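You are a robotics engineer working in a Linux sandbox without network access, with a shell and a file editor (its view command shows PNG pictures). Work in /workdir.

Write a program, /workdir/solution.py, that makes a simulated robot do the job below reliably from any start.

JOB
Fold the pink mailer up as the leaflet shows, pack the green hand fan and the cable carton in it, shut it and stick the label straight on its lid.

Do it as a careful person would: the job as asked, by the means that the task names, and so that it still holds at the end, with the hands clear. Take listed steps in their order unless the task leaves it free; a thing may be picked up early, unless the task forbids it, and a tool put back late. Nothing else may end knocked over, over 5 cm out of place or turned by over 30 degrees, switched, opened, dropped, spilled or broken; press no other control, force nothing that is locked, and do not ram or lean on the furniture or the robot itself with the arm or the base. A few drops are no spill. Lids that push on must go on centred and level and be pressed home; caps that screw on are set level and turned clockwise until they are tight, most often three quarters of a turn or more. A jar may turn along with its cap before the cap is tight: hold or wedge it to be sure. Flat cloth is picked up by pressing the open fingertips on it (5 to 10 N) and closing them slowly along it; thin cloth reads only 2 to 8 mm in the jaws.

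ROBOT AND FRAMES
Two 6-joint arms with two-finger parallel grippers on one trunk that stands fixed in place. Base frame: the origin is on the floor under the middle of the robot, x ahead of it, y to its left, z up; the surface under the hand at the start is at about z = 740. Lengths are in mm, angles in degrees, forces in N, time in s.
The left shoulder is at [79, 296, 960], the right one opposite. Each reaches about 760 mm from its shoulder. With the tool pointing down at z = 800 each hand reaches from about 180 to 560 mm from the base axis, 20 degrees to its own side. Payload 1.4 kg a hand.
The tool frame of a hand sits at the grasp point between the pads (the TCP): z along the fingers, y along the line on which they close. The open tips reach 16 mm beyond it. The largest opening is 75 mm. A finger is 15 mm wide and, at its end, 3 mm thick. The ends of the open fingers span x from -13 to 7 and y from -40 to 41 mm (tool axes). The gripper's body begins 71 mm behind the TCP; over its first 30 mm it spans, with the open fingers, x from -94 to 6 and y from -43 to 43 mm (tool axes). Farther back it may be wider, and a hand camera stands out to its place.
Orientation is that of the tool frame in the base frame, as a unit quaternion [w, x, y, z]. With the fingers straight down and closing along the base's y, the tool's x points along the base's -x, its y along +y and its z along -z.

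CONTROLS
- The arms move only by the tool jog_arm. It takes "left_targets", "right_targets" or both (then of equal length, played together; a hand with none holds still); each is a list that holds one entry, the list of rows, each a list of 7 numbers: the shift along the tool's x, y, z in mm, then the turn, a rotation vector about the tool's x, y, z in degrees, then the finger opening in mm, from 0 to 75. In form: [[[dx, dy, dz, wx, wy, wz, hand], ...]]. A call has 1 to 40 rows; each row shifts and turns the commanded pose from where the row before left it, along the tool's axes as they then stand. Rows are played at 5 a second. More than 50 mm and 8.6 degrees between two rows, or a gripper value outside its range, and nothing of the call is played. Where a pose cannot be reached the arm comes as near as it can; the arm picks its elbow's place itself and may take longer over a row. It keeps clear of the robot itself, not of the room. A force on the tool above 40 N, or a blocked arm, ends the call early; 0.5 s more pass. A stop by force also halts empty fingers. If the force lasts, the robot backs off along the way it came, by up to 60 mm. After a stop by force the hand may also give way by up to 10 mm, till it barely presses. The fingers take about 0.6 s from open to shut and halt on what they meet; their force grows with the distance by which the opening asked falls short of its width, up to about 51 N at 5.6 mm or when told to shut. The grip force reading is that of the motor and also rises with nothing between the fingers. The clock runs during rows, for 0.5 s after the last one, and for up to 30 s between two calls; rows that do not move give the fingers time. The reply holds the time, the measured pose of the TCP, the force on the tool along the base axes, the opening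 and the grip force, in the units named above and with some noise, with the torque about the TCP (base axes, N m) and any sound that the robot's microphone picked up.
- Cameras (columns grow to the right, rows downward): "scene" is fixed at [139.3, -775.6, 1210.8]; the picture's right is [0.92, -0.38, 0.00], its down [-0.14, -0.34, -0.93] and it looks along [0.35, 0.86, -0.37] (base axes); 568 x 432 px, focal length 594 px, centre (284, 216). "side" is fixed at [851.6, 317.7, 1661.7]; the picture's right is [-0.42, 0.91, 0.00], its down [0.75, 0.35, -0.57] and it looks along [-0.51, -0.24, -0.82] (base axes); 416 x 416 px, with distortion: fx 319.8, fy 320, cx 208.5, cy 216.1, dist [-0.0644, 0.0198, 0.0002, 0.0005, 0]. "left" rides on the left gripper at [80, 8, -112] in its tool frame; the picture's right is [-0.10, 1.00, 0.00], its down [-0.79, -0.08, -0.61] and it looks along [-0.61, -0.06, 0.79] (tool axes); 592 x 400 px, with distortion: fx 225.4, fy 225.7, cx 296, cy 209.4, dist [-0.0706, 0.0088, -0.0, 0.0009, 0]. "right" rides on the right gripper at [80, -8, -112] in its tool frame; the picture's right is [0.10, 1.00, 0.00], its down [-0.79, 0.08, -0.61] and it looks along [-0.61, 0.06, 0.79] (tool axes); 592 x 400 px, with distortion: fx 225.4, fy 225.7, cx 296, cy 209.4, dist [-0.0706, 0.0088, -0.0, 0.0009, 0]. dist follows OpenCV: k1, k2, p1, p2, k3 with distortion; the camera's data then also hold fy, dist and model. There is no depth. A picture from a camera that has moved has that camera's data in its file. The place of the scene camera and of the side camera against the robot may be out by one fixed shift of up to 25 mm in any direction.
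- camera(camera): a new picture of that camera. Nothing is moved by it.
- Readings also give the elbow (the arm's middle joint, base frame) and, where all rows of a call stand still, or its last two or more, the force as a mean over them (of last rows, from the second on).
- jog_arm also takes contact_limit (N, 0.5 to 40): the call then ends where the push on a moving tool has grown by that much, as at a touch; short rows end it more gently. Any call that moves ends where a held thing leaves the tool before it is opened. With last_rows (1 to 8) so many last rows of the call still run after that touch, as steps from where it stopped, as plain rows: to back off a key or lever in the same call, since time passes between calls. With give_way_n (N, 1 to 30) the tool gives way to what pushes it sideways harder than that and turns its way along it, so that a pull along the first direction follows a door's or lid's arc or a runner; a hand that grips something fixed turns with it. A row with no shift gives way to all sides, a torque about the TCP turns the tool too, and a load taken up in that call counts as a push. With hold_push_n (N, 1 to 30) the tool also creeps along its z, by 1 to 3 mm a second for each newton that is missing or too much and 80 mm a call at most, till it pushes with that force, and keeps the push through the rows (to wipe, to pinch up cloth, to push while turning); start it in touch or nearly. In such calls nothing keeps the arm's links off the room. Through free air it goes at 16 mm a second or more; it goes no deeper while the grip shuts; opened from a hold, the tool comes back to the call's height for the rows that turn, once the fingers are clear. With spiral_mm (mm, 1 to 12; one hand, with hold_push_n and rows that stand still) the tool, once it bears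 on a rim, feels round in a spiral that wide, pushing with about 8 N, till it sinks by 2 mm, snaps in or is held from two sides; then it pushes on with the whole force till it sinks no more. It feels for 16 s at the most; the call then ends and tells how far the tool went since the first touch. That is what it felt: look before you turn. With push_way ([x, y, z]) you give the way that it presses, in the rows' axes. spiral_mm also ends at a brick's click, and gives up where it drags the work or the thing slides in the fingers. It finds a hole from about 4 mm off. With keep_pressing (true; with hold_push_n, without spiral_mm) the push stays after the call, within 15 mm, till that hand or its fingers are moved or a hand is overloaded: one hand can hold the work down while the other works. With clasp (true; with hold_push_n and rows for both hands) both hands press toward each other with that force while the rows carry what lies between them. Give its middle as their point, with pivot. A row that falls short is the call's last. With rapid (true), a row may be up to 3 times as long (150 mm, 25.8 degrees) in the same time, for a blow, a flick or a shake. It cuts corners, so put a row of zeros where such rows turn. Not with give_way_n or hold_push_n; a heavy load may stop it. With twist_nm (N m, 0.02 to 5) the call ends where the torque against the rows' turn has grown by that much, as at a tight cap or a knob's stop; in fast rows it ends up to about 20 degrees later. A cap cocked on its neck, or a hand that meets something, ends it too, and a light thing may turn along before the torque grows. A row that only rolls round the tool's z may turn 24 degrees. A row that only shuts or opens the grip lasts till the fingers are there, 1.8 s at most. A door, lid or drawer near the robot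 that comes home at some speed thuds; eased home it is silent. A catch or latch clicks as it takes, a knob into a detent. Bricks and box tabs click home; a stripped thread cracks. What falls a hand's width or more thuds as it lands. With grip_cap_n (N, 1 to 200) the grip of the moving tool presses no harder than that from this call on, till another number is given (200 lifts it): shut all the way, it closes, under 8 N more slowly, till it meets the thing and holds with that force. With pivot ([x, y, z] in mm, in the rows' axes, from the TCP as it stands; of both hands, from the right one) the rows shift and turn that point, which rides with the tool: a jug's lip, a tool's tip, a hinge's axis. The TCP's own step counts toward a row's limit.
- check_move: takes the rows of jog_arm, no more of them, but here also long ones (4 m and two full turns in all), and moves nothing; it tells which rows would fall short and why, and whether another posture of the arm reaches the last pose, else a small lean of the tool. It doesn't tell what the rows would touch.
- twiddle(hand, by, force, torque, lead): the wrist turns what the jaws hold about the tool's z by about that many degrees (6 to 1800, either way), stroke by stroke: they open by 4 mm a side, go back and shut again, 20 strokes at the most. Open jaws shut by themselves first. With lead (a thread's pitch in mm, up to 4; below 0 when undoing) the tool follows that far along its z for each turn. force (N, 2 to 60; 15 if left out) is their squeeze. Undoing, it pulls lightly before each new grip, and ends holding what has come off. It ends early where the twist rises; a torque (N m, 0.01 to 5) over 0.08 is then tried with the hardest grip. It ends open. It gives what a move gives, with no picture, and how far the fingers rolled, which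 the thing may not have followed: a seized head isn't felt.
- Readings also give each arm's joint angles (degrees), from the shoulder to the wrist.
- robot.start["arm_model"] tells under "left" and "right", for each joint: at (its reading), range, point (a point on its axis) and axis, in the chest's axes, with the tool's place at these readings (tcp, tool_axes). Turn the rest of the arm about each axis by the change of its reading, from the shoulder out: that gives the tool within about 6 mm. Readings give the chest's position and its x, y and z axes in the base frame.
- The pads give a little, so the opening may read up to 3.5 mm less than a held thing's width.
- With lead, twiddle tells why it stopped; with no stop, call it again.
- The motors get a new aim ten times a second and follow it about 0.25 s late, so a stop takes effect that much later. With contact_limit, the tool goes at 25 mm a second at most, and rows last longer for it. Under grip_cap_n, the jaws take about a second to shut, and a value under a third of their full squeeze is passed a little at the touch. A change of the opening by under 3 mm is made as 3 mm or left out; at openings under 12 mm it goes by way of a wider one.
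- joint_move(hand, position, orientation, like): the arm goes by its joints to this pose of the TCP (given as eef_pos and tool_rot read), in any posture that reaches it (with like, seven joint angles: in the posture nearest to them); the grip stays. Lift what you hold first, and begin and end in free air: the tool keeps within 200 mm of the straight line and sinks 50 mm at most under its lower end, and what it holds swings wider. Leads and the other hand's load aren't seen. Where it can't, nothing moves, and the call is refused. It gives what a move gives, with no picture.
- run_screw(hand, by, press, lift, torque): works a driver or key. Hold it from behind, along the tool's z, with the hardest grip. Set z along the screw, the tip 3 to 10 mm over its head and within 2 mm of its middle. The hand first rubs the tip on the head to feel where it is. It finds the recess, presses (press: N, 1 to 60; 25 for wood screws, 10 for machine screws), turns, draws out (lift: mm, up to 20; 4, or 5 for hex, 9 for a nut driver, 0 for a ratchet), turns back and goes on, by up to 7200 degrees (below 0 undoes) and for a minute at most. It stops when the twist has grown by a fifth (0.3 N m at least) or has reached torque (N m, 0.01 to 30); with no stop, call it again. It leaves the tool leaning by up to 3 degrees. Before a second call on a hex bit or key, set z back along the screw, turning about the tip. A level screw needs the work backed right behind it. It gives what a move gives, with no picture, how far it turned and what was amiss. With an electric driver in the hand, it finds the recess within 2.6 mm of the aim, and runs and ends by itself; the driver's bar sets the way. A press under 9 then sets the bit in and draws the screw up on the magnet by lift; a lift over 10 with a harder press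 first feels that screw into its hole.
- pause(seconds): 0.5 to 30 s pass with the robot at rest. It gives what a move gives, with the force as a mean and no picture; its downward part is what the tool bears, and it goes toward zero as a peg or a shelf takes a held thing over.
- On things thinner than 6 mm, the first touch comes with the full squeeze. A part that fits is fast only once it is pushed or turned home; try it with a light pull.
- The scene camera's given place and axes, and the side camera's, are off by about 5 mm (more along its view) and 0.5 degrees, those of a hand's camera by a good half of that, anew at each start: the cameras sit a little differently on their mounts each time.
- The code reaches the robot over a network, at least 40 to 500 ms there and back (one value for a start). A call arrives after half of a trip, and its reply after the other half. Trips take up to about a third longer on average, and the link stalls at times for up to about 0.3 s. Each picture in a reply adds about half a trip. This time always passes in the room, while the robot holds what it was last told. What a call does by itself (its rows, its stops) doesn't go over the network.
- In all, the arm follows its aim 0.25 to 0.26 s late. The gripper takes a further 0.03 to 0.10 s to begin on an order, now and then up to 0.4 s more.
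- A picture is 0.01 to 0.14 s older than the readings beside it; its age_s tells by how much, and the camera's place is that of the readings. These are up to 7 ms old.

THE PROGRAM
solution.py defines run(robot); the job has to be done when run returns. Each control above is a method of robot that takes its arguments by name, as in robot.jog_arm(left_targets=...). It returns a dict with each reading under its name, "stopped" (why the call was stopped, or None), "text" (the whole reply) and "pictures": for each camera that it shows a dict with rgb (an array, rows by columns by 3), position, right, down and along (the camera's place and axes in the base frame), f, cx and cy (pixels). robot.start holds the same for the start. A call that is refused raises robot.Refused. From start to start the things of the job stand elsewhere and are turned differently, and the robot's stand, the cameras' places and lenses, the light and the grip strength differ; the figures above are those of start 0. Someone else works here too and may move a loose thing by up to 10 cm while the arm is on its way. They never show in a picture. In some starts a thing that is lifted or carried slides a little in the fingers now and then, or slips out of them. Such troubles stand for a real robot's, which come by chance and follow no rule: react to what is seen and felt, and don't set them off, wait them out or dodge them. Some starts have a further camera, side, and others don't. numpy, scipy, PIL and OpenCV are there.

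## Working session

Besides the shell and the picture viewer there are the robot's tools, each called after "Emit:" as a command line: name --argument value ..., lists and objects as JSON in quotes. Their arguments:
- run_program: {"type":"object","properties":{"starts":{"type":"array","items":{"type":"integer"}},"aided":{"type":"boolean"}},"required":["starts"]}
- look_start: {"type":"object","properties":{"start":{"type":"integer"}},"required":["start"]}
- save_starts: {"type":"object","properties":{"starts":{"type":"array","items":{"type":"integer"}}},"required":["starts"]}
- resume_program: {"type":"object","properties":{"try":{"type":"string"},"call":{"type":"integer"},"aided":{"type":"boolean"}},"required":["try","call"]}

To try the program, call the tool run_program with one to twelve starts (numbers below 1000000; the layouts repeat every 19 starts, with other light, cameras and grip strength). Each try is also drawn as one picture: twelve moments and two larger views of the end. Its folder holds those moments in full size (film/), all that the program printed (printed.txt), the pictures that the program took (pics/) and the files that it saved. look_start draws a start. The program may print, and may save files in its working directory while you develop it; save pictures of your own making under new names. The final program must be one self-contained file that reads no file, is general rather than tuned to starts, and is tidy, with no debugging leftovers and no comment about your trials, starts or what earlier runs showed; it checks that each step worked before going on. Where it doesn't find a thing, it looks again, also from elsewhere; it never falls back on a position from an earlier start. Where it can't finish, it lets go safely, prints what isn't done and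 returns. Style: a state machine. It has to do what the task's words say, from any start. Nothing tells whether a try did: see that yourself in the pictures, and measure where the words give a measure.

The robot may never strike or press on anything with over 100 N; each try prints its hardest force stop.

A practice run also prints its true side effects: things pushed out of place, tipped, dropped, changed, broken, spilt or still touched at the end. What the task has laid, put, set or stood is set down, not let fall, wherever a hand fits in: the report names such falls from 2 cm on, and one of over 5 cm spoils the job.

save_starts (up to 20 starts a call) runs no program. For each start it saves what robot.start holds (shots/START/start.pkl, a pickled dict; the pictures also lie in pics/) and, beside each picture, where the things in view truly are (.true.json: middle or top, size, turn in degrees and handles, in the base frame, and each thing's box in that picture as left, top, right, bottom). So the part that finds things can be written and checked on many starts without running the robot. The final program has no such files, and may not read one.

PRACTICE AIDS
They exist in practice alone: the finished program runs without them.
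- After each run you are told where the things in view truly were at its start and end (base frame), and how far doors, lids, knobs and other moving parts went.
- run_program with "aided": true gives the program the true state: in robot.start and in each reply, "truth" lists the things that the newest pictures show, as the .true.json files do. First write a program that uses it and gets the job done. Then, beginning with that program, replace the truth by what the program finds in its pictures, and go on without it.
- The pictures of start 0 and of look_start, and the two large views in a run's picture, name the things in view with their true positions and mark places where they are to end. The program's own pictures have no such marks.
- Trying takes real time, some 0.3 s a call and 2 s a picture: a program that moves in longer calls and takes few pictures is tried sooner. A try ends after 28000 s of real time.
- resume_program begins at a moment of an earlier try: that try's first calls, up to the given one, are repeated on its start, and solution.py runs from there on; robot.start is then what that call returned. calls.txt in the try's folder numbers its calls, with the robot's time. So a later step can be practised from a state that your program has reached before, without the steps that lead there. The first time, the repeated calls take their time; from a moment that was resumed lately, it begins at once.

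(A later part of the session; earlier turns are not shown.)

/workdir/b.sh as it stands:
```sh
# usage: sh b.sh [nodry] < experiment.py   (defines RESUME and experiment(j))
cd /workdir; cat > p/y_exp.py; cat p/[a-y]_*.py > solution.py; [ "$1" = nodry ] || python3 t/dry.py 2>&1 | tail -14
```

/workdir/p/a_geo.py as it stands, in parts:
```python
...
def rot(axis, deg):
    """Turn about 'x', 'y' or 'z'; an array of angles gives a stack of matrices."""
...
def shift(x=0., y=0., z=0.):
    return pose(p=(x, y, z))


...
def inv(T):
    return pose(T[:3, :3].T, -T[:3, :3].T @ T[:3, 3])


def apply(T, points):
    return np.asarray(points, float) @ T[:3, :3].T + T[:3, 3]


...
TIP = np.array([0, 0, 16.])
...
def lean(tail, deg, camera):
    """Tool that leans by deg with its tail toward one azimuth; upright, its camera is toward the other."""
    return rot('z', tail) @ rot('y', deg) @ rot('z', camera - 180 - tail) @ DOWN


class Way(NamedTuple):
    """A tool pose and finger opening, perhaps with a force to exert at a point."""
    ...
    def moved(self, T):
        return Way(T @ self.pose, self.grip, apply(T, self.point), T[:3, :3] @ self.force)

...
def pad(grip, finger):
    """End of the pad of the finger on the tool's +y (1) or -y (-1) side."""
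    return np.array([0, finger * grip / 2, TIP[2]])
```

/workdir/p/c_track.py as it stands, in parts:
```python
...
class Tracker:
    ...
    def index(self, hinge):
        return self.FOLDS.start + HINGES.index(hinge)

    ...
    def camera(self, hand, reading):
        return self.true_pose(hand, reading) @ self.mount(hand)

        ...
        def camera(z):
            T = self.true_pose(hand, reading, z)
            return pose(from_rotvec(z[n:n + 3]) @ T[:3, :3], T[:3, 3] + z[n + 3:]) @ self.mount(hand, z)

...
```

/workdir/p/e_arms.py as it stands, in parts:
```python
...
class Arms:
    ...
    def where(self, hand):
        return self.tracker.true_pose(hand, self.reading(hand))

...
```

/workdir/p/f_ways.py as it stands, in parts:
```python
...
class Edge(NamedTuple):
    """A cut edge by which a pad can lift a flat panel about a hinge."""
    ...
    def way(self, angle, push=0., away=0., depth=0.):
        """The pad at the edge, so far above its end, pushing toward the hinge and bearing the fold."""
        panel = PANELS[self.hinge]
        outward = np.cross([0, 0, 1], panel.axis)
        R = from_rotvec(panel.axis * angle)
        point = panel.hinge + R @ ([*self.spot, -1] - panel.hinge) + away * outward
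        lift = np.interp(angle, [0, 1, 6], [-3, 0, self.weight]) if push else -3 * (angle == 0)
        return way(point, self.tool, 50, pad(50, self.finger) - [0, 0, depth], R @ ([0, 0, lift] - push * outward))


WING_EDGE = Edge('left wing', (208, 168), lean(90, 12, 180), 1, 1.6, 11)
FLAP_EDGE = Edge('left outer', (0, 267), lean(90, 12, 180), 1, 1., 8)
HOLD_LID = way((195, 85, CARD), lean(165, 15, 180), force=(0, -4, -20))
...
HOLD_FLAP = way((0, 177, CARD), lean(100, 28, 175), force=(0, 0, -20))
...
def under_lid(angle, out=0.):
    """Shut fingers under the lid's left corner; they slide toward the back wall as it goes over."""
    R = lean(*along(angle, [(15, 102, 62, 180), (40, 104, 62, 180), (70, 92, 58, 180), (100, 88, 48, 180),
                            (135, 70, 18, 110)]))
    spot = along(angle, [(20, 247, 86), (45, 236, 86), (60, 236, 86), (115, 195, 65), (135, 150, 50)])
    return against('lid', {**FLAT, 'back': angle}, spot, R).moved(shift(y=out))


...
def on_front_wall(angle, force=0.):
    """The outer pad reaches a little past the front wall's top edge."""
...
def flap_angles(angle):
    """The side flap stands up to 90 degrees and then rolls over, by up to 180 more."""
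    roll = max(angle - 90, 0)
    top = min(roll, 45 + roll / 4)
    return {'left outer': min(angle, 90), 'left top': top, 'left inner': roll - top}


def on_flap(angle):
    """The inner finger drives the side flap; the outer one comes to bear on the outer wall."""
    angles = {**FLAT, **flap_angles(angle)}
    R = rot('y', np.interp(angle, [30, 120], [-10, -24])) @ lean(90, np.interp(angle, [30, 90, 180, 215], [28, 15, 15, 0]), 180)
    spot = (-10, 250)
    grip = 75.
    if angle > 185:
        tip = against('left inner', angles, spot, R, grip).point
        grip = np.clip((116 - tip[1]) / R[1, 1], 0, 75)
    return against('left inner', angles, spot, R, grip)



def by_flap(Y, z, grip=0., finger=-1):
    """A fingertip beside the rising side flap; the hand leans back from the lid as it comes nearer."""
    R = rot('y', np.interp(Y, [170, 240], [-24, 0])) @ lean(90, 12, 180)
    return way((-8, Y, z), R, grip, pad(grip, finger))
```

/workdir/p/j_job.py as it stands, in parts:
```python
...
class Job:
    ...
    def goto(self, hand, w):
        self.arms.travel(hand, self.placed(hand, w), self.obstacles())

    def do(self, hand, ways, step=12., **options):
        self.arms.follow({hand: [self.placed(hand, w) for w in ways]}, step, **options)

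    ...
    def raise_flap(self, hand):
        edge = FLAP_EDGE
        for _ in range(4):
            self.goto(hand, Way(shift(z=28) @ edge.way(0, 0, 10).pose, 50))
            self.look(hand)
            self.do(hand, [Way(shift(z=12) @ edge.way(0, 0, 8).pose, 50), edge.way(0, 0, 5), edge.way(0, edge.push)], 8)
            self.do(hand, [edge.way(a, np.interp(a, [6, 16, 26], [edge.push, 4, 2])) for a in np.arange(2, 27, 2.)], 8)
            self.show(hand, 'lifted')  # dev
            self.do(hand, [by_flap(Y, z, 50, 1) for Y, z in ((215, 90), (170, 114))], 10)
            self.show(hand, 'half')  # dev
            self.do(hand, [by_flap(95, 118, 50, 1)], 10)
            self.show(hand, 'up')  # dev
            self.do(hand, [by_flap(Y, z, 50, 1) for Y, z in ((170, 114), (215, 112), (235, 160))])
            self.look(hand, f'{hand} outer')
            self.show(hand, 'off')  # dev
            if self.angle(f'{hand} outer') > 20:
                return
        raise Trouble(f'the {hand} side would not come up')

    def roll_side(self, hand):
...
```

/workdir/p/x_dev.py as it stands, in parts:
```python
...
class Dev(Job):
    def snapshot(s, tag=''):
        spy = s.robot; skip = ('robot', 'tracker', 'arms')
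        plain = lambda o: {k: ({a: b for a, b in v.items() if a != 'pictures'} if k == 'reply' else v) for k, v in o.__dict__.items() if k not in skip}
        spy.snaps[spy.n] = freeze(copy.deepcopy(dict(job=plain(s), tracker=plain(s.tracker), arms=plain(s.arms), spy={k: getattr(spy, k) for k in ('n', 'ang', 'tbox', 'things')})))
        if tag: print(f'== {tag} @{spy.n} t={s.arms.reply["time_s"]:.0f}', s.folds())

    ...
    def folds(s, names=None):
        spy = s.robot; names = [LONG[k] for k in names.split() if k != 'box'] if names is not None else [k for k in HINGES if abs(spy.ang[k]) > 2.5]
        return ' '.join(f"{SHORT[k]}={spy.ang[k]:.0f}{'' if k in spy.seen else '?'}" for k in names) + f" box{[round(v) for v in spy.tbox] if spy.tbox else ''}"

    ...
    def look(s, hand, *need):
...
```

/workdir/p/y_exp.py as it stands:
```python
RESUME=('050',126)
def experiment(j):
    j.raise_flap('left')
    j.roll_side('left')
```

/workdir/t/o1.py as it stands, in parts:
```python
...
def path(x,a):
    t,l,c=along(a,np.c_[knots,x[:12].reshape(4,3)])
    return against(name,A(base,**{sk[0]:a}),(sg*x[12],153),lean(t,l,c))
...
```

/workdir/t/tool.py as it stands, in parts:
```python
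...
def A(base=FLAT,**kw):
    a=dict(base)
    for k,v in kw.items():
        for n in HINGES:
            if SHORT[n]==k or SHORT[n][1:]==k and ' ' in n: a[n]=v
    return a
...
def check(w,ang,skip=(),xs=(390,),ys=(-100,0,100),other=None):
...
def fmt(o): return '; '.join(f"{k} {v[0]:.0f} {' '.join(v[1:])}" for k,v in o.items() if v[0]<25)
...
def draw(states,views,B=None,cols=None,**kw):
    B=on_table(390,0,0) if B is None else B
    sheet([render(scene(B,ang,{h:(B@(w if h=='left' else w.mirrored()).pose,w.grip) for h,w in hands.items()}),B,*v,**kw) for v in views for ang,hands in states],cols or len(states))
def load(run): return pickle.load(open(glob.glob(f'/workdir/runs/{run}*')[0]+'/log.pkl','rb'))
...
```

Emit:
resume_program --try "runs/050_start2" --call 126 --aided true

```text
start 2: the program ran to its end; ended at 377 s after 50 calls; force stops 0; side effects: mb right side is still touched; mb left side is still touched; mb left inner is still touched; picture: runs/051_start2/film.png
truly, at the start (base frame, mm): pink mailer middle [318.0, -10.0, 741.0], turned -92.0 degrees; green hand fan middle [248.0, 391.0, 761.0], turned -166.0 degrees; pink mailer inside top [322.0, -10.0, 743.0], turned -92.0 degrees; cable carton middle [532.0, 304.0, 749.0], turned -173.0 degrees; label middle [503.0, -377.0, 815.0], turned -97.0 degrees; pink mailer left inner wall middle [325.0, 222.0, 741.0], turned to 0.0 degrees (shut 90.0, open 0.0); pink mailer left wall top middle [324.0, 182.0, 741.0], turned to 0.0 degrees (shut 90.0, open 0.0); pink mailer left outer wall middle [322.0, 141.0, 741.0], turned to 0.0 degrees (shut 90.0, open 0.0); pink mailer left back ear middle [420.0, 125.0, 741.0], turned to 0.0 degrees (shut 90.0, open 0.0);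 pink mailer right front ear middle [216.0, -144.0, 741.0], turned to -0.0 degrees (shut 90.0, open 0.0); pink mailer right outer wall middle [313.0, -160.0, 741.0], turned to -0.0 degrees (shut 90.0, open 0.0); pink mailer left front ear middle [224.0, 131.0, 741.0], turned to -0.0 degrees (shut 90.0, open 0.0); pink mailer front wall middle [219.0, -7.0, 741.0], turned to 0.0 degrees (shut 90.0, open 0.0); pink mailer right wall top middle [312.0, -201.0, 741.0], turned to 0.0 degrees (shut 90.0, open 0.0); pink mailer right back ear middle [412.0, -150.0, 741.0], turned to 0.0 degrees (shut 90.0, open 0.0); pink mailer right inner wall middle [311.0, -242.0, 741.0], turned to 0.0 degrees (shut 90.0, open 0.0)
truly, at the end (base frame, mm): pink mailer middle [374.0, 15.0, 741.0], turned -91.0 degrees; green hand fan middle [248.0, 391.0, 761.0], turned -166.0 degrees; pink mailer inside top [378.0, 15.0, 743.0], turned -91.0 degrees; cable carton middle [532.0, 304.0, 749.0], turned -173.0 degrees; label middle [503.0, -377.0, 815.0], turned -97.0 degrees; pink mailer right wall top middle [371.0, -176.0, 741.0], turned to 0.9 degrees (shut 90.0, open 0.0); pink mailer left wall top middle [376.0, 128.0, 820.0], turned to 20.0 degrees (shut 90.0, open 0.0); pink mailer left inner wall middle [375.0, 98.0, 799.0], turned to 110.2 degrees (shut 90.0, open 0.0); pink mailer left outer wall middle [376.0, 129.0, 779.0], turned to 89.7 degrees (shut 90.0, open 0.0); pink mailer right outer wall middle [372.0, -136.0, 741.0], turned to -0.1 degrees (shut 90.0, open 0.0); pink mailer right inner wall middle [370.0, -217.0, 742.0], turned to 0.1 degrees (shut 90.0, open 0.0); pink mailer left front ear middle [327.0, 126.0, 785.0], turned to 89.4 degrees (shut 90.0, open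 0.0); pink mailer left back ear middle [419.0, 125.0, 783.0], turned to 89.7 degrees (shut 90.0, open 0.0); pink mailer right front ear middle [294.0, -121.0, 774.0], turned to -7.2 degrees (shut 90.0, open 0.0); pink mailer right back ear middle [450.0, -122.0, 775.0], turned to -16.4 degrees (shut 90.0, open 0.0); pink mailer left lid wing middle [460.0, 142.0, 875.0], turned to 22.2 degrees (shut 90.0, open 0.0)
truly, parts that move: pink mailer left inner wall turns from 90 (shut) to 0 (open) degrees: 0 at the start, -0.1 to 110.2 on the way, 110.2 at the end; pink mailer left wall top turns from 90 (shut) to 0 (open) degrees: 0 at the start, -0.2 to 57.5 on the way, 20 at the end; pink mailer left outer wall turns from 90 (shut) to 0 (open) degrees: 0 at the start, 0 to 93.9 on the way, 89.7 at the end; pink mailer left back ear turns from 90 (shut) to 0 (open) degrees: 0 at the start, -16.6 to 154.2 on the way, 89.7 at the end; pink mailer right front ear turns from 90 (shut) to 0 (open) degrees: -0 at the start, -7.3 to -0 on the way, -7.2 at the end; pink mailer right outer wall turns from 90 (shut) to 0 (open) degrees: -0 at the start, -0.1 to 1.1 on the way, -0.1 at the end; pink mailer left front ear turns from 90 (shut) to 0 (open) degrees: -0 at the start, -0 to 119 on the way, 89.4 at the end; pink mailer front wall turns from 90 (shut) to 0 (open) degrees: 0 at the start, 0 to 79 on the way, 69.3 at the end
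in=22 Rfe=-7 Rbe=-16 box[374, 16, 741, -1, 0]
#141 half l[-10 145 119] e[ 1 -1  0] F[4 0 0] w50 front=68? back=76? Lfe=81 Lbe=82 Lwin=22 Rfe=-7 Rbe=-16 box[374, 16, 741, -1, 0]
#142 up l[-10  69 125] e[ 0 -2  2] F[-2  2 -1] w50 front=68 back=76 Lfe=81 Lbe=82 Lwin=22 Rfe=-7 Rbe=-16 box[374, 16, 741, -1, 0]
#146 off l[ -8 209 167] e[-1 -2  2] F[-4 -1  0] w50 front=68? back=76? Lfe=81 Lbe=82 Lwin=22 Rfe=-7 Rbe=-16 box[374, 16, 741, -1, 0]
#150 lifted l[ -2 219  71] e[-1  1 -3] F[ 3  2 -2] w50 front=68? back=76? Lfe=81 Lbe=82 Lwin=22 Rfe=-7 Rbe=-16 box[374, 16, 741, -1, 0]
#151 half l[-10 145 120] e[0 0 1] F[0 0 0] w50 front=68? back=76? Lfe=81 Lbe=82 Lwin=22 Rfe=-7 Rbe=-16 box[374, 16, 741, -1, 0]
#152 up l[-10  70 123] e[ 1 -1  0] F[-3  2  0] w50 front=68 back=76 Lfe=81 Lbe=82 Lwin=22 Rfe=-7 Rbe=-16 box[374, 16, 741, -1, 0]
#156 off l[ -8 209 166] e[ 0 -2  1] F[-1 -1 -1] w50 front=68? back=76? Lfe=81 Lbe=82 Lwin=22 Rfe=-7 Rbe=-16 box[374, 16, 741, -1, 0]
#160 lifted l[ -2 226  69] e[-2  9 -4] F[ 0  2 -1] w50 front=68? back=76? Lfe=81 Lbe=82 Lwin=22 Lout=12 Ltop=9 Linn=9 Rfe=-7 Rbe=-16 box[374, 15, 744, -1, 1]
#161 half l[ -6 151 119] e[4 6 0] F[1 2 2] w50 front=68? back=76? Lfe=81 Lbe=82 Lwin=22 Lout=34 Ltop=41 Linn=14 Rfe=-7 Rbe=-16 box[374, 15, 741, -1, 0]
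#162 up l[ -7  72 125] e[3 2 3] F[-1  2  0] w50 front=68? back=76? Lfe=81 Lbe=82 Lwin=22 Lout=66 Ltop=58 Linn=11 Rfe=-7 Rbe=-16 box[374, 15, 741, -1, 0]
#164 off l[ -6 209 167] e[ 1 -2  2] F[-2  0 -1] w50 front=68? back=76? Lfe=81 Lbe=82? Lwin=22 Lout=29 Ltop=28 Rfe=-7 Rbe=-16 box[374, 15, 741, -1, 0]
#168 pushed l[ -8 103 120] e[0 3 0] F[ 1  2 -1] w0 front=68? back=76? Lfe=84 Lbe=86 Lwin=22 Lout=77 Ltop=43 Linn=5 Rfe=-7 Rbe=-16 box[374, 15, 741, -1, 0]
#170 flap 180 l[-5 86 81] e[ 1 -3  7] F[0 1 2] w75 front=68? back=76? Lfe=102 Lbe=99 Lwin=22 Lout=92 Ltop=56 Linn=26 Rfe=-7 Rbe=-16 box[374, 15, 741, -1, 0]
#172 flap 215 l[-5 82 60] e[ 5 -5 10] F[ 2 -1  4] w57 front=69 back=76? Lfe=103 Lbe=107 Lwin=22? Lout=94 Ltop=37 Linn=75 Rfe=-7 Rbe=-16 box[374, 15, 741, -1, 0]
#174 flap 250 l[-5 94 56] e[ 5 -6 30] F[-6  4 21] w36 front=69? back=76? Lfe=92 Lbe=92 Lwin=22 Lout=91 Ltop=21 Linn=108 Rfe=-7 Rbe=-16 box[374, 15, 741, -1, 0]
#176 flap 270 l[-4 98 56] e[  6 -12  34] F[-8  4 26] w34 front=69? back=76? Lfe=89 Lbe=90 Lwin=22 Lout=90 Ltop=20 Linn=110 Rfe=-7 Rbe=-16 box[374, 15, 741, -1, 0]
== end @176 t=376 front=69? back=76? Lfe=89 Lbe=90 Lwin=22 Lout=90 Ltop=20 Linn=110 Rfe=-7 Rbe=-16 box[374, 15, 741, -1, 0]
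```

```bash
cd /workdir; head -8 runs/051_start2/printed.txt; python3 - <<'E'
import sys; sys.path.insert(0,'t')
from tool import *
for l in load('051'):
    if 'front' in l['seen'] or 'back' in l['seen']: print(l['n'],l['call'],l['ang']['front'] if 'front' in l['seen'] else '-',l['ang']['back'] if 'back' in l['seen'] else '-',end=' | ')
E
sh b.sh <<'E'
RESUME=('050',126)
def experiment(j):
    r=j.robot
    def rep(tag):
        r.camera(camera='scene'); print(tag,j.folds('front back Lfe Lbe lid'))
    start=on_front_wall(70).moved(shift(x=-6)); j.goto('left',start.moved(shift(z=20))); rep('before')
    for top in (92,100):
        j.do('left',[start]+[on_front_wall(a,1) for a in (80,top)],5); rep('pushed')
        j.do('left',[on_front_wall(80),start],5); rep('off')
    j.do('left',[start.moved(shift(z=30))]); j.snapshot('f')
    j.goto('left',under_lid(66,105)); rep('goto')
    for top in (92,100):
        j.do('left',[under_lid(a) for a in (66,80,top)],8); rep('pushed')
        j.do('left',[under_lid(a) for a in (80,68)],8); rep('off')
    j.do('left',[under_lid(68,105)]); r.pause(seconds=10); rep('later')
E
```

```text
#130 lifted l[ -1 219  71] e[-1  1 -3] F[0 0 0] w50 front=79? back=76? Lfe=81 Lbe=82 Lwin=22 Rfe=-7 Rbe=-16 box[374, 16, 741, -1, 0]
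#131 half l[-10 146 120] e[0 0 1] F[2 0 1] w50 front=79? back=76? Lfe=81 Lbe=82 Lwin=22 Rfe=-7 Rbe=-16 box[374, 16, 741, -1, 0]
#132 up l[-10  70 123] e[0 0 0] F[-2  1  0] w50 front=68 back=76 Lfe=81 Lbe=82 Lwin=22 Rfe=-7 Rbe=-16 box[374, 16, 741, -1, 0]
#136 off l[ -7 210 166] e[0 0 1] F[-5 -2 -1] w50 front=68? back=76? Lfe=81 Lbe=82 Lwin=22 Rfe=-7 Rbe=-16 box[374, 16, 741, -1, 0]
#140 lifted l[ -3 219  70] e[-2  1 -4] F[-1  0 -1] w50 front=68? back=76? Lfe=81 Lbe=82 Lwin=22 Rfe=-7 Rbe=-16 box[374, 16, 741, -1, 0]
#141 half l[-10 145 119] e[ 1 -1  0] F[4 0 0] w50 front=68? back=76? Lfe=81 Lbe=82 Lwin=22 Rfe=-7 Rbe=-16 box[374, 16, 741, -1, 0]
#142 up l[-10  69 125] e[ 0 -2  2] F[-2  2 -1] w50 front=68 back=76 Lfe=81 Lbe=82 Lwin=22 Rfe=-7 Rbe=-16 box[374, 16, 741, -1, 0]
#146 off l[ -8 209 167] e[-1 -2  2] F[-4 -1  0] w50 front=68? back=76? Lfe=81 Lbe=82 Lwin=22 Rfe=-7 Rbe=-16 box[374, 16, 741, -1, 0]
132 jog_arm 68.4 76.2 | 142 jog_arm 68.5 76.2 | 152 jog_arm 68.5 76.2 | 171 jog_arm 69.3 - | 172 camera 69.3 - | before front=79? back=76? Lfe=82? Lbe=82? lid=1? box[375, 16, 741, -1, 0]
pushed front=79? back=76? Lfe=82? Lbe=82? lid=1? box[375, 16, 741, -1, 0]
off front=79? back=76? Lfe=82? Lbe=82? lid=1? box[375, 16, 741, -1, 0]
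pushed front=79? back=76? Lfe=82? Lbe=82? lid=1? box[375, 16, 741, -1, 0]
off front=79? back=76? Lfe=82? Lbe=82? lid=1? box[375, 16, 741, -1, 0]
slow plan 8 s experiment
goto front=79? back=76? Lfe=82? Lbe=82? lid=1? box[375, 16, 741, -1, 0]
pushed front=79? back=76? Lfe=82? Lbe=82? lid=1? box[375, 16, 741, -1, 0]
off front=79? back=76? Lfe=82? Lbe=82? lid=1? box[375, 16, 741, -1, 0]
pushed front=79? back=76? Lfe=82? Lbe=82? lid=1? box[375, 16, 741, -1, 0]
off front=79? back=76? Lfe=82? Lbe=82? lid=1? box[375, 16, 741, -1, 0]
later front=79? back=76? Lfe=82? Lbe=82? lid=1? box[375, 16, 741, -1, 0]
dry done, t=43
```

Emit:
resume_program --try "runs/050_start2" --call 126 --aided true

```text
start 2: the program ran to its end; ended at 346 s after 24 calls; force stops 0; side effects: mb right side is still touched; picture: runs/052_start2/film.png
truly, at the start (base frame, mm): pink mailer middle [318.0, -10.0, 741.0], turned -92.0 degrees; green hand fan middle [248.0, 391.0, 761.0], turned -166.0 degrees; pink mailer inside top [322.0, -10.0, 743.0], turned -92.0 degrees; cable carton middle [532.0, 304.0, 749.0], turned -173.0 degrees; label middle [503.0, -377.0, 815.0], turned -97.0 degrees; pink mailer left inner wall middle [325.0, 222.0, 741.0], turned to 0.0 degrees (shut 90.0, open 0.0); pink mailer left wall top middle [324.0, 182.0, 741.0], turned to 0.0 degrees (shut 90.0, open 0.0); pink mailer left outer wall middle [322.0, 141.0, 741.0], turned to 0.0 degrees (shut 90.0, open 0.0); pink mailer left back ear middle [420.0, 125.0, 741.0], turned to 0.0 degrees (shut 90.0, open 0.0); pink mailer right front ear middle [216.0, -144.0, 741.0], turned to -0.0 degrees (shut 90.0, open 0.0); pink mailer right outer wall middle [313.0, -160.0, 741.0],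 turned to -0.0 degrees (shut 90.0, open 0.0); pink mailer left front ear middle [224.0, 131.0, 741.0], turned to -0.0 degrees (shut 90.0, open 0.0); pink mailer front wall middle [219.0, -7.0, 741.0], turned to 0.0 degrees (shut 90.0, open 0.0); pink mailer right wall top middle [312.0, -201.0, 741.0], turned to 0.0 degrees (shut 90.0, open 0.0); pink mailer right back ear middle [412.0, -150.0, 741.0], turned to 0.0 degrees (shut 90.0, open 0.0); pink mailer right inner wall middle [311.0, -242.0, 741.0], turned to 0.0 degrees (shut 90.0, open 0.0)
truly, at the end (base frame, mm): pink mailer middle [374.0, 16.0, 741.0], turned -91.0 degrees; green hand fan middle [248.0, 391.0, 761.0], turned -166.0 degrees; pink mailer inside top [378.0, 16.0, 743.0], turned -91.0 degrees; cable carton middle [532.0, 304.0, 749.0], turned -173.0 degrees; label middle [503.0, -377.0, 815.0], turned -97.0 degrees; pink mailer right wall top middle [371.0, -176.0, 741.0], turned to 0.9 degrees (shut 90.0, open 0.0); pink mailer right outer wall middle [372.0, -135.0, 741.0], turned to -0.1 degrees (shut 90.0, open 0.0); pink mailer right inner wall middle [370.0, -216.0, 742.0], turned to 0.1 degrees (shut 90.0, open 0.0); pink mailer right front ear middle [304.0, -120.0, 777.0], turned to -7.3 degrees (shut 90.0, open 0.0); pink mailer right back ear middle [442.0, -122.0, 777.0], turned to -16.5 degrees (shut 90.0, open 0.0); pink mailer left lid wing middle [429.0, 143.0, 876.0], turned to 22.2 degrees (shut 90.0, open 0.0); pink mailer right lid wing middle [435.0, -115.0, 876.0], turned to 0.1 degrees (shut 90.0, open 0.0); pink mailer left back ear middle [411.0, 129.0, 778.0], turned to 82.2 degrees (shut 90.0, open 0.0); pink mailer back wall middle [437.0, 15.0, 779.0], turned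 to 88.8 degrees (shut 90.0, open 0.0); pink mailer front wall middle [310.0, 17.0, 779.0], turned to 85.7 degrees (shut 90.0, open 0.0); pink mailer left wall top middle [378.0, 208.0, 742.0], turned to -0.0 degrees (shut 90.0, open 0.0)
truly, parts that move: pink mailer left inner wall turns from 90 (shut) to 0 (open) degrees: 0 at the start, 0 to 0 on the way, 0 at the end; pink mailer left wall top turns from 90 (shut) to 0 (open) degrees: 0 at the start, 0 to 0 on the way, -0 at the end; pink mailer left outer wall turns from 90 (shut) to 0 (open) degrees: 0 at the start, 0 to 0 on the way, 0 at the end; pink mailer left back ear turns from 90 (shut) to 0 (open) degrees: 0 at the start, 0 to 82.2 on the way, 82.2 at the end; pink mailer right front ear turns from 90 (shut) to 0 (open) degrees: -0 at the start, -7.3 to -0 on the way, -7.3 at the end; pink mailer right outer wall turns from 90 (shut) to 0 (open) degrees: -0 at the start, -0.1 to -0 on the way, -0.1 at the end; pink mailer left front ear turns from 90 (shut) to 0 (open) degrees: -0 at the start, -0 to 81.5 on the way, 81.4 at the end; pink mailer front wall turns from 90 (shut) to 0 (open) degrees: 0 at the start, 0 to 92.2 on the way, 85.7 at the end
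before front=68 back=76 Lfe=82 Lbe=82 lid=1 box[375, 16, 741, -1, 0]
pushed front=91 back=76 Lfe=81 Lbe=82 lid=1 box[375, 16, 741, -1, 0]
off front=86 back=76 Lfe=81 Lbe=82 lid=1 box[375, 16, 741, -1, 0]
pushed front=92 back=76 Lfe=81 Lbe=82 lid=1 box[375, 16, 741, -1, 0]
off front=86 back=76 Lfe=81 Lbe=82 lid=1 box[375, 16, 741, -1, 0]
== f @137 t=300 front=86 back=76 Lfe=81 Lbe=82 Lwin=22? Rfe=-7 Rbe=-16 box[375, 16, 741, -1, 0]
goto front=86 back=76 Lfe=81? Lbe=82 lid=1 box[375, 16, 741, -1, 0]
pushed front=86? back=91 Lfe=81? Lbe=82 lid=1 box[375, 16, 741, -1, 0]
off front=86? back=89 Lfe=81? Lbe=82 lid=1 box[375, 16, 741, -1, 0]
pushed front=86? back=92 Lfe=81? Lbe=82 lid=6 box[374, 16, 742, -1, 0]
off front=86? back=89 Lfe=81? Lbe=82 lid=2 box[374, 16, 741, -1, 0]
later front=86 back=89 Lfe=81? Lbe=82 lid=2? box[374, 16, 741, -1, 0]
== end @150 t=334 front=86 back=89 Lfe=81? Lbe=82 Lwin=22 Rfe=-7 Rbe=-16 box[374, 16, 741, -1, 0]
```

```bash
cd /workdir
sh b.sh nodry <<'E'
RESUME=('052',150)
def experiment(j):
    r=j.robot; edge=FLAP_EDGE; h='left'
    j.goto(h, Way(shift(z=28) @ edge.way(0, 0, 10).pose, 50)); j.look(h)
    tot=lambda:'%.1f %.1f %.1f'%tuple(r.ang['left '+k] for k in('outer','top','inner'))
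    P=lambda:apply(inv(j.box)@j.arms.where(h),pad(50,1)).round(1)
    def W(z,push,down,away=0): return way((0,267+away,z),edge.tool,50,pad(50,1),(0,-push,-down))
    for push,z0,down,step in ((8,-1,3,8),(8,-1,3,2),(8,0,0,2),(12,-1,3,8),(12,-1,3,2),(12,0,0,2),(5,-1,3,2),(8,-1,3,8),(8,-1,3,2),(12,-1,3,8)):
        j.do(h,[W(12,0,0,8),W(-1,0,3,5),W(z0,push,down)],8); a=P()
        j.do(h,[W(2,push,0)],step); b=P(); t1=tot()
        j.do(h,[W(8,push,-.5)],step); j.do(h,[W(16,push*.8,-.8)],8); print(push,z0,down,step,a,b,t1,'|',P(),tot())
        j.do(h,[W(4,2,0),W(4,0,0,10),W(20,0,0,10),W(20,0,0,-15),W(1,0,3,-15),W(20,0,0,-15),W(20,0,0,8)],15)
E
```

```text
(no output)
```

Emit:
resume_program --try "runs/052_start2" --call 150 --aided true

```text
start 2: the program ran to its end; ended at 458 s after 52 calls; force stops 0; side effects: mb right side is still touched; picture: runs/053_start2/film.png
truly, at the start (base frame, mm): pink mailer middle [318.0, -10.0, 741.0], turned -92.0 degrees; green hand fan middle [248.0, 391.0, 761.0], turned -166.0 degrees; pink mailer inside top [322.0, -10.0, 743.0], turned -92.0 degrees; cable carton middle [532.0, 304.0, 749.0], turned -173.0 degrees; label middle [503.0, -377.0, 815.0], turned -97.0 degrees; pink mailer left inner wall middle [325.0, 222.0, 741.0], turned to 0.0 degrees (shut 90.0, open 0.0); pink mailer left wall top middle [324.0, 182.0, 741.0], turned to 0.0 degrees (shut 90.0, open 0.0); pink mailer left outer wall middle [322.0, 141.0, 741.0], turned to 0.0 degrees (shut 90.0, open 0.0); pink mailer left back ear middle [420.0, 125.0, 741.0], turned to 0.0 degrees (shut 90.0, open 0.0); pink mailer right front ear middle [216.0, -144.0, 741.0], turned to -0.0 degrees (shut 90.0, open 0.0); pink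 mailer right outer wall middle [313.0, -160.0, 741.0], turned to -0.0 degrees (shut 90.0, open 0.0); pink mailer left front ear middle [224.0, 131.0, 741.0], turned to -0.0 degrees (shut 90.0, open 0.0); pink mailer front wall middle [219.0, -7.0, 741.0], turned to 0.0 degrees (shut 90.0, open 0.0); pink mailer right wall top middle [312.0, -201.0, 741.0], turned to 0.0 degrees (shut 90.0, open 0.0); pink mailer right back ear middle [412.0, -150.0, 741.0], turned to 0.0 degrees (shut 90.0, open 0.0); pink mailer right inner wall middle [311.0, -242.0, 741.0], turned to 0.0 degrees (shut 90.0, open 0.0)
truly, at the end (base frame, mm): pink mailer middle [373.0, 12.0, 741.0], turned -91.0 degrees; green hand fan middle [248.0, 391.0, 761.0], turned -166.0 degrees; pink mailer inside top [377.0, 12.0, 743.0], turned -91.0 degrees; cable carton middle [532.0, 304.0, 749.0], turned -173.0 degrees; label middle [503.0, -377.0, 815.0], turned -97.0 degrees; pink mailer right wall top middle [370.0, -179.0, 741.0], turned to 0.9 degrees (shut 90.0, open 0.0); pink mailer right outer wall middle [371.0, -138.0, 741.0], turned to -0.1 degrees (shut 90.0, open 0.0); pink mailer left inner wall middle [378.0, 245.0, 742.0], turned to 0.0 degrees (shut 90.0, open 0.0); pink mailer right inner wall middle [369.0, -220.0, 742.0], turned to 0.0 degrees (shut 90.0, open 0.0); pink mailer left wall top middle [377.0, 204.0, 742.0], turned to -0.1 degrees (shut 90.0, open 0.0); pink mailer right front ear middle [303.0, -124.0, 777.0], turned to -7.2 degrees (shut 90.0, open 0.0); pink mailer right back ear middle [441.0, -125.0, 777.0], turned to -16.3 degrees (shut 90.0, open 0.0); pink mailer left outer wall middle [376.0, 163.0, 742.0], turned to 0.0 degrees (shut 90.0, open 0.0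); pink mailer left back ear middle [410.0, 126.0, 778.0], turned to 82.1 degrees (shut 90.0, open 0.0); pink mailer right lid wing middle [434.0, -119.0, 876.0], turned to 0.1 degrees (shut 90.0, open 0.0); pink mailer left front ear middle [339.0, 127.0, 780.0], turned to 81.3 degrees (shut 90.0, open 0.0)
truly, parts that move: pink mailer left inner wall turns from 90 (shut) to 0 (open) degrees: 0 at the start, 0 to 3.4 on the way, 0 at the end; pink mailer left wall top turns from 90 (shut) to 0 (open) degrees: 0 at the start, -0.1 to 3.5 on the way, -0.1 at the end; pink mailer left outer wall turns from 90 (shut) to 0 (open) degrees: 0 at the start, 0 to 2.8 on the way, 0 at the end; pink mailer left back ear turns from 90 (shut) to 0 (open) degrees: 0 at the start, 0 to 82.2 on the way, 82.1 at the end; pink mailer right front ear turns from 90 (shut) to 0 (open) degrees: -0 at the start, -7.3 to -0 on the way, -7.2 at the end; pink mailer right outer wall turns from 90 (shut) to 0 (open) degrees: -0 at the start, -0.1 to -0 on the way, -0.1 at the end; pink mailer left front ear turns from 90 (shut) to 0 (open) degrees: -0 at the start, -0 to 81.5 on the way, 81.3 at the end; pink mailer front wall turns from 90 (shut) to 0 (open) degrees: 0 at the start, 0 to 92.2 on the way, 85.7 at the end
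8 -1 3 8 [  1.3 262.2   1.4] [  1.3 262.2   2.1] 0.0 -0.0 0.0 | [  1.3 262.6  14.5] 2.6 2.2 2.0
8 -1 3 2 [  1.2 262.1   1.5] [  0.9 261.9   2. ] 0.0 -0.1 0.1 | [  0.2 262.6  15.1] 2.7 2.1 1.9
8 0 0 2 [  2.9 261.9   1.9] [  2.4 262.    2.3] 0.0 -0.0 0.0 | [  2.1 262.   16. ] 2.6 2.5 2.3
12 -1 3 8 [  2.1 260.3   1.5] [  1.6 260.3   2.1] 0.0 -0.1 0.1 | [  0.8 260.1  13.8] 2.0 2.4 2.3
12 -1 3 2 [  1.  259.1   1.7] [  0.6 258.7   2.2] 0.0 -0.1 0.0 | [  0.4 259.3  14. ] 2.0 2.5 2.3
12 0 0 2 [  3.  258.3   2.2] [  2.6 258.4   2.4] 0.0 -0.0 0.0 | [  2.8 258.5  16.2] 1.7 3.5 3.4
5 -1 3 2 [  1.9 260.9   0.9] [  1.7 260.8   2. ] 0.0 -0.1 0.1 | [  1.2 261.5  13.2] 2.7 1.5 1.2
8 -1 3 8 [  1.6 259.7   1.3] [  1.3 260.    2. ] 0.0 -0.1 0.0 | [  1.3 259.8  15.3] 2.3 2.7 2.5
8 -1 3 2 [  0.9 259.5   1.1] [  1.1 259.4   2. ] 0.0 -0.0 0.0 | [  0.  260.1  14.6] 2.8 1.8 1.6
12 -1 3 8 [  1.6 257.7   1.6] [  1.3 257.6   2.5] 0.0 -0.1 0.1 | [  0.5 258.4  15.8] 2.0 3.0 2.9
== end @202 t=458 front=86? back=89? Lfe=81 Lbe=82 Lwin=22? Rfe=-7 Rbe=-16 box[373, 12, 741, -1, 0]
```

```bash
cd /workdir
python3 - <<'E'
s=open('p/j_job.py').read()
s=s.replace('''            self.do(hand, [Way(shift(z=12) @ edge.way(0, 0, 8).pose, 50), edge.way(0, 0, 5), edge.way(0, edge.push)], 8)
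            self.do(hand, [edge.way(a, np.interp(a, [6, 16, 26], [edge.push, 4, 2])) for a in np.arange(2, 27, 2.)], 8)
''','''            self.do(hand, [Way(shift(z=12) @ edge.way(0, 0, 8).pose, 50), edge.way(0, 0, 5), edge.way(0, edge.push)], 8)
            self.do(hand, [edge.way(1.1, edge.push)], 3)
            self.do(hand, [edge.way(3.4, edge.push)], 3)
            self.do(hand, [edge.way(a, np.interp(a, [6, 16, 26], [edge.push, 3.5, 2])) for a in np.arange(4, 27, 2.)], 8)
''')
open('p/j_job.py','w').write(s)
s=open('p/f_ways.py').read()
s=s.replace("1, 1., 8)","1, 1., 6.5)")
open('p/f_ways.py','w').write(s)
E
sh b.sh <<'E'
RESUME=('052',150)
def experiment(j):
    j.raise_flap('left')
    j.roll_side('left')
E
```

```text
dry done, t=33
```

Emit:
resume_program --try "runs/052_start2" --call 150 --aided true

```text
start 2: the program ran to its end; ended at 436 s after 48 calls; force stops 0; side effects: mb right side is still touched; picture: runs/054_start2/film.png
truly, at the start (base frame, mm): pink mailer middle [318.0, -10.0, 741.0], turned -92.0 degrees; green hand fan middle [248.0, 391.0, 761.0], turned -166.0 degrees; pink mailer inside top [322.0, -10.0, 743.0], turned -92.0 degrees; cable carton middle [532.0, 304.0, 749.0], turned -173.0 degrees; label middle [503.0, -377.0, 815.0], turned -97.0 degrees; pink mailer left inner wall middle [325.0, 222.0, 741.0], turned to 0.0 degrees (shut 90.0, open 0.0); pink mailer left wall top middle [324.0, 182.0, 741.0], turned to 0.0 degrees (shut 90.0, open 0.0); pink mailer left outer wall middle [322.0, 141.0, 741.0], turned to 0.0 degrees (shut 90.0, open 0.0); pink mailer left back ear middle [420.0, 125.0, 741.0], turned to 0.0 degrees (shut 90.0, open 0.0); pink mailer right front ear middle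 [216.0, -144.0, 741.0], turned to -0.0 degrees (shut 90.0, open 0.0); pink mailer right outer wall middle [313.0, -160.0, 741.0], turned to -0.0 degrees (shut 90.0, open 0.0); pink mailer left front ear middle [224.0, 131.0, 741.0], turned to -0.0 degrees (shut 90.0, open 0.0); pink mailer front wall middle [219.0, -7.0, 741.0], turned to 0.0 degrees (shut 90.0, open 0.0); pink mailer right wall top middle [312.0, -201.0, 741.0], turned to 0.0 degrees (shut 90.0, open 0.0); pink mailer right back ear middle [412.0, -150.0, 741.0], turned to 0.0 degrees (shut 90.0, open 0.0); pink mailer right inner wall middle [311.0, -242.0, 741.0], turned to 0.0 degrees (shut 90.0, open 0.0)
truly, at the end (base frame, mm): pink mailer middle [374.0, 15.0, 741.0], turned -91.0 degrees; green hand fan middle [248.0, 391.0, 761.0], turned -166.0 degrees; pink mailer inside top [378.0, 15.0, 743.0], turned -91.0 degrees; cable carton middle [532.0, 304.0, 749.0], turned -173.0 degrees; label middle [503.0, -377.0, 815.0], turned -97.0 degrees; pink mailer right wall top middle [371.0, -176.0, 741.0], turned to 1.8 degrees (shut 90.0, open 0.0); pink mailer right outer wall middle [371.0, -136.0, 741.0], turned to -0.1 degrees (shut 90.0, open 0.0); pink mailer right inner wall middle [370.0, -217.0, 743.0], turned to 0.1 degrees (shut 90.0, open 0.0); pink mailer right front ear middle [304.0, -121.0, 777.0], turned to -7.2 degrees (shut 90.0, open 0.0); pink mailer right back ear middle [446.0, -123.0, 776.0], turned to -16.2 degrees (shut 90.0, open 0.0); pink mailer left lid wing middle [434.0, 133.0, 878.0], turned to 53.1 degrees (shut 90.0, open 0.0); pink mailer right lid wing middle [451.0, -116.0, 875.0], turned to 1.3 degrees (shut 90.0, open 0.0); pink mailer left front ear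 middle [339.0, 130.0, 780.0], turned to 81.2 degrees (shut 90.0, open 0.0); pink mailer left back ear middle [415.0, 128.0, 781.0], turned to 82.0 degrees (shut 90.0, open 0.0); pink mailer left inner wall middle [378.0, 247.0, 742.0], turned to -0.2 degrees (shut 90.0, open 0.0); pink mailer left wall top middle [378.0, 207.0, 742.0], turned to -0.2 degrees (shut 90.0, open 0.0)
truly, parts that move: pink mailer left inner wall turns from 90 (shut) to 0 (open) degrees: 0 at the start, -0.2 to 0.2 on the way, -0.2 at the end; pink mailer left wall top turns from 90 (shut) to 0 (open) degrees: 0 at the start, -0.2 to 0 on the way, -0.2 at the end; pink mailer left outer wall turns from 90 (shut) to 0 (open) degrees: 0 at the start, 0 to 1.7 on the way, 0.2 at the end; pink mailer left back ear turns from 90 (shut) to 0 (open) degrees: 0 at the start, 0 to 82.2 on the way, 82 at the end; pink mailer right front ear turns from 90 (shut) to 0 (open) degrees: -0 at the start, -7.3 to -0 on the way, -7.2 at the end; pink mailer right outer wall turns from 90 (shut) to 0 (open) degrees: -0 at the start, -0.1 to 5.8 on the way, -0.1 at the end; pink mailer left front ear turns from 90 (shut) to 0 (open) degrees: -0 at the start, -0 to 81.4 on the way, 81.2 at the end; pink mailer front wall turns from 90 (shut) to 0 (open) degrees: 0 at the start, 0 to 85.7 on the way, 85.6 at the end
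#156 lifted l[  0 218  71] e[ 0  0 -3] F[ 0  0 -1] w49 front=86? back=89? Lfe=81 Lbe=82 Lwin=22 Rfe=-7 Rbe=-16 box[374, 16, 741, -1, 0]
#157 half l[-10 150 117] e[ 1  5 -2] F[4 2 0] w49 front=86? back=89? Lfe=81 Lbe=82 Lwin=53 Rfe=-7 Rbe=-16 Rout=6 box[374, 15, 758, -1, 7]
#158 up l[-10  71 124] e[0 0 1] F[-3  2  0] w49 front=86 back=82 Lfe=81 Lbe=82 Lwin=54 Rfe=-7 Rbe=-16 box[374, 16, 741, -1, 0]
#162 off l[ -7 208 163] e[-1 -2 -2] F[-2  0 -1] w49 front=86? back=82? Lfe=81 Lbe=82 Lwin=53 Rfe=-7 Rbe=-16 box[374, 16, 741, -1, 0]
#168 lifted l[  1 218  71] e[ 2  0 -2] F[ 0  0 -1] w49 front=86? back=82? Lfe=81 Lbe=82 Lwin=53 Rfe=-7 Rbe=-16 box[374, 16, 741, -1, 0]
#169 half l[ -7 144 120] e[ 3 -2  1] F[4 0 0] w49 front=86? back=82? Lfe=81 Lbe=82 Lwin=53 Rfe=-7 Rbe=-16 box[374, 16, 741, -1, 0]
#170 up l[ -7  70 123] e[ 3 -1  1] F[-3  2 -1] w49 front=86 back=82 Lfe=81 Lbe=82 Lwin=53 Rfe=-7 Rbe=-16 box[374, 16, 741, -1, 0]
#174 off l[ -6 208 167] e[ 1 -3  2] F[-3 -1 -2] w49 front=86? back=82? Lfe=81 Lbe=82 Lwin=53 Rfe=-7 Rbe=-16 box[374, 16, 741, -1, 0]
#180 lifted l[  0 219  71] e[ 1  1 -3] F[-2 -1 -1] w49 front=86? back=82? Lfe=81 Lbe=82 Lwin=53 Rfe=-7 Rbe=-16 box[374, 15, 741, -1, 0]
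#181 half l[ -7 144 120] e[ 3 -1  1] F[-1  1  0] w49 front=86? back=82? Lfe=81 Lbe=82 Lwin=53 Rfe=-7 Rbe=-16 box[374, 15, 741, -1, 0]
#182 up l[ -8  69 123] e[ 2 -2  1] F[-1  2  0] w49 front=86 back=82 Lfe=81 Lbe=82 Lwin=53 Rfe=-7 Rbe=-16 box[374, 15, 741, -1, 0]
#186 off l[ -7 208 166] e[ 0 -3  0] F[-3  0 -1] w49 front=86? back=82? Lfe=81 Lbe=82 Lwin=53 Rfe=-7 Rbe=-16 box[374, 15, 741, -1, 0]
#192 lifted l[  0 217  72] e[ 1 -1 -2] F[ 0  0 -1] w49 front=86? back=82? Lfe=81 Lbe=82 Lwin=53 Rfe=-7 Rbe=-16 box[374, 15, 741, -1, 0]
#193 half l[ -9 142 120] e[ 1 -3  1] F[ 2  0 -1] w49 front=86? back=82? Lfe=81 Lbe=82 Lwin=53 Rfe=-7 Rbe=-16 box[374, 15, 741, -1, 0]
#194 up l[ -8  67 124] e[ 2 -3  1] F[-1  2  0] w49 front=86 back=82 Lfe=81 Lbe=82 Lwin=53 Rfe=-7 Rbe=-16 box[374, 15, 741, -1, 0]
#198 off l[ -5 207 166] e[ 2 -3  1] F[-1 -1  0] w49 front=86? back=82? Lfe=81 Lbe=82 Lwin=53 Rfe=-7 Rbe=-16 box[374, 15, 741, -1, 0]
TROUBLE 198 the left side would not come up ['experiment', 'raise_flap']
== end @198 t=434 front=86? back=82? Lfe=81 Lbe=82 Lwin=53 Rfe=-7 Rbe=-16 box[374, 15, 741, -1, 0]
```

```bash
cd /workdir; python3 - <<'E'
s=open('p/f_ways.py').read()
old=s[s.index("        return way(point, self.tool, 50"):s.index("WING_EDGE =")]
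new='''        corner = pad(50, self.finger) + [7 * (self.tool[2, 0] < -.05), 0, -depth]
        return way(point, self.tool, 50, corner, R @ ([0, 0, lift] - push * outward))


'''
s=s.replace(old,new)
s=s.replace("FLAP_EDGE = Edge('left outer', (0, 267), lean(90, 12, 180), 1, 1., 6.5)","BESIDE_LID = rot('y', -24) @ lean(90, 12, 180)\nFLAP_EDGE = Edge('left outer', (-10, 267), BESIDE_LID, 1, 1., 8)")
s=s[:s.index("def by_flap")]+'''def by_flap(Y, z, grip=0., finger=-1):
    """A fingertip beside the rising side flap, with the hand leaning back from the lid."""
    return way((-8, Y, z), BESIDE_LID, grip, pad(grip, finger))
'''
open('p/f_ways.py','w').write(s)
s=open('p/j_job.py').read()
s=s.replace("np.interp(a, [6, 16, 26], [edge.push, 3.5, 2])","np.interp(a, [16, 26], [edge.push, 6])").replace("((215, 90), (170, 114))","((205, 92), (165, 114))")
open('p/j_job.py','w').write(s)
E
cd t; cat > o8.py <<'E'
from tool import *
base=A(front=86,back=90,Lwin=26,fe=90,be=90)
W=[FLAP_EDGE.way(a,8) for a in (0,10,26)]+[by_flap(Y,z,50,1) for Y,z in((205,92),(185,103),(165,114),(130,116),(95,118))]+[by_flap(Y,z,0) for Y,z in((200,100),(150,116),(125,118),(100,120))]+[by_flap(100,120,75)]+[on_flap(k) for k in (120,135,160,180,200,215,235,250,270)]
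for w in W: print(apply(w.pose,TIP).round(),'g%.0f'%w.grip,fmt(check(w,base,('Linn','Lout','Ltop','Lfe','Lbe'),xs=(365,),other=HOLD_FLAP)))
E
python3 o8.py
```

```text
[ -6. 243.   7.] g50 table 25 f+1
[ -6. 241.  33.] g50 
[ -6. 228.  74.] g50 
[-10. 181.  97.] g50 card 11 f-1 Lwin
[-10. 161. 108.] g50 card 18 f-1 Lwin
[-10. 141. 119.] g50 card 17 f-2 tuck
[-10. 106. 121.] g50 card 12 f+1 Lwin
[-10.  71. 123.] g50 card 11 rail tuck
[ -8. 200. 100.] g0 
[ -8. 150. 116.] g0 card 12 f+1 Lwin
[ -8. 125. 118.] g0 card 14 rail tuck
[ -8. 100. 120.] g0 card 10 f-2 tuck
[ -5. 137. 113.] g75 card 10 f-2 tuck
[ -6. 123. 124.] g75 card 11 f-2 tuck
[ -6. 109. 115.] g75 card 2 f+1 Lwin
[-6. 93. 94.] g75 card 0 f+1 Lwin
[-6. 88. 75.] g75 card 0 rail Lwin
[-9. 85. 61.] g63 card 0 rail Lwin
[-10.  88.  50.] g57 card 0 rail Lwin
[-10.  94.  35.] g44 card 0 rail Lwin
[-10. 101.  27.] g31 card 0 rail Lwin
[-10. 110.  22.] g11 card 0 rail Lwin
```

```bash
cd /workdir; python3 - <<'E'
s=open('p/f_ways.py').read()
s=s.replace("BESIDE_LID = rot('y', -24)","BESIDE_LID = rot('y', -31)")
s=s.replace("way((-8, Y, z), BESIDE_LID","way((-18, Y, z), BESIDE_LID").replace("(-10, 267), BESIDE","(-10, 267), BESIDE")
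s=s.replace("R = rot('y', np.interp(angle, [30, 120], [-10, -24])) @ lean(90, np.interp(angle, [30, 90, 180, 215], [28, 15, 15, 0]), 180)\n    spot = (-10, 250)","R = rot('y', -31) @ lean(90, np.interp(angle, [180, 215], [12, 0]), 180)\n    spot = (-18, 243)")
open('p/f_ways.py','w').write(s)
E
cd t; python3 o8.py; python3 - <<'E'
from tool import *
base=A(front=86,back=90,Lwin=26,fe=90,be=90)
draw([({**base,**flap_angles(k)},{'left':on_flap(k)}) for k in (135,180,215,250)],[(90,5),(180,15)],size=(330,300),sc=.8,c=(0,90,120))
E
```

```text
[ -7. 243.   7.] g50 lim 24 q2 y0; table 23 f+1
[ -7. 241.  34.] g50 
[ -7. 228.  75.] g50 
[-21. 181.  96.] g50 
[-21. 161. 107.] g50 
[-21. 141. 118.] g50 
[-21. 106. 120.] g50 
[-21.  71. 122.] g50 
[-18. 200. 100.] g0 
[-18. 150. 116.] g0 
[-18. 125. 118.] g0 
[-18. 100. 120.] g0 
[-14. 137. 113.] g75 
[-14. 127. 120.] g75 card 25 f+1 Lwin
[-14. 115. 113.] g75 card 19 f+1 Lwin
[-14. 101.  94.] g75 card 9 f+2 Lwin
[-14.  96.  78.] g75 card 1 f+2 Lwin
[-17.  88.  65.] g56 card 5 f+2 Lwin
[-18.  90.  54.] g51 body 24 cam; card 11 f+2 Lwin
[-18.  96.  41.] g40 body 22 cam; card 11 f+2 Lwin
[-18. 102.  33.] g29 body 22 cam; card 11 rail Lwin
[-18. 110.  29.] g11 body 22 cam; card 7 rail Lwin
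```

View /workdir/tmp/a.png

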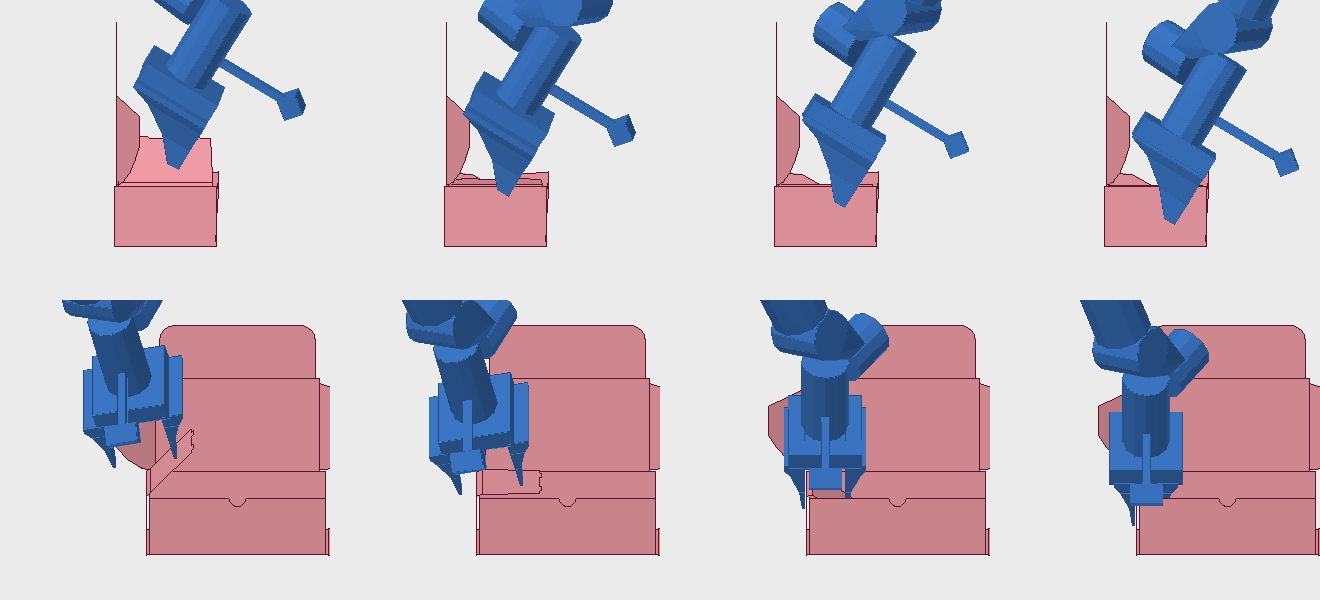

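```bash
cd /workdir; sh b.sh <<'E'
RESUME=('052',150)
def experiment(j):
    j.raise_flap('left')
    j.roll_side('left')
E
```

```text
dry done, t=34
```

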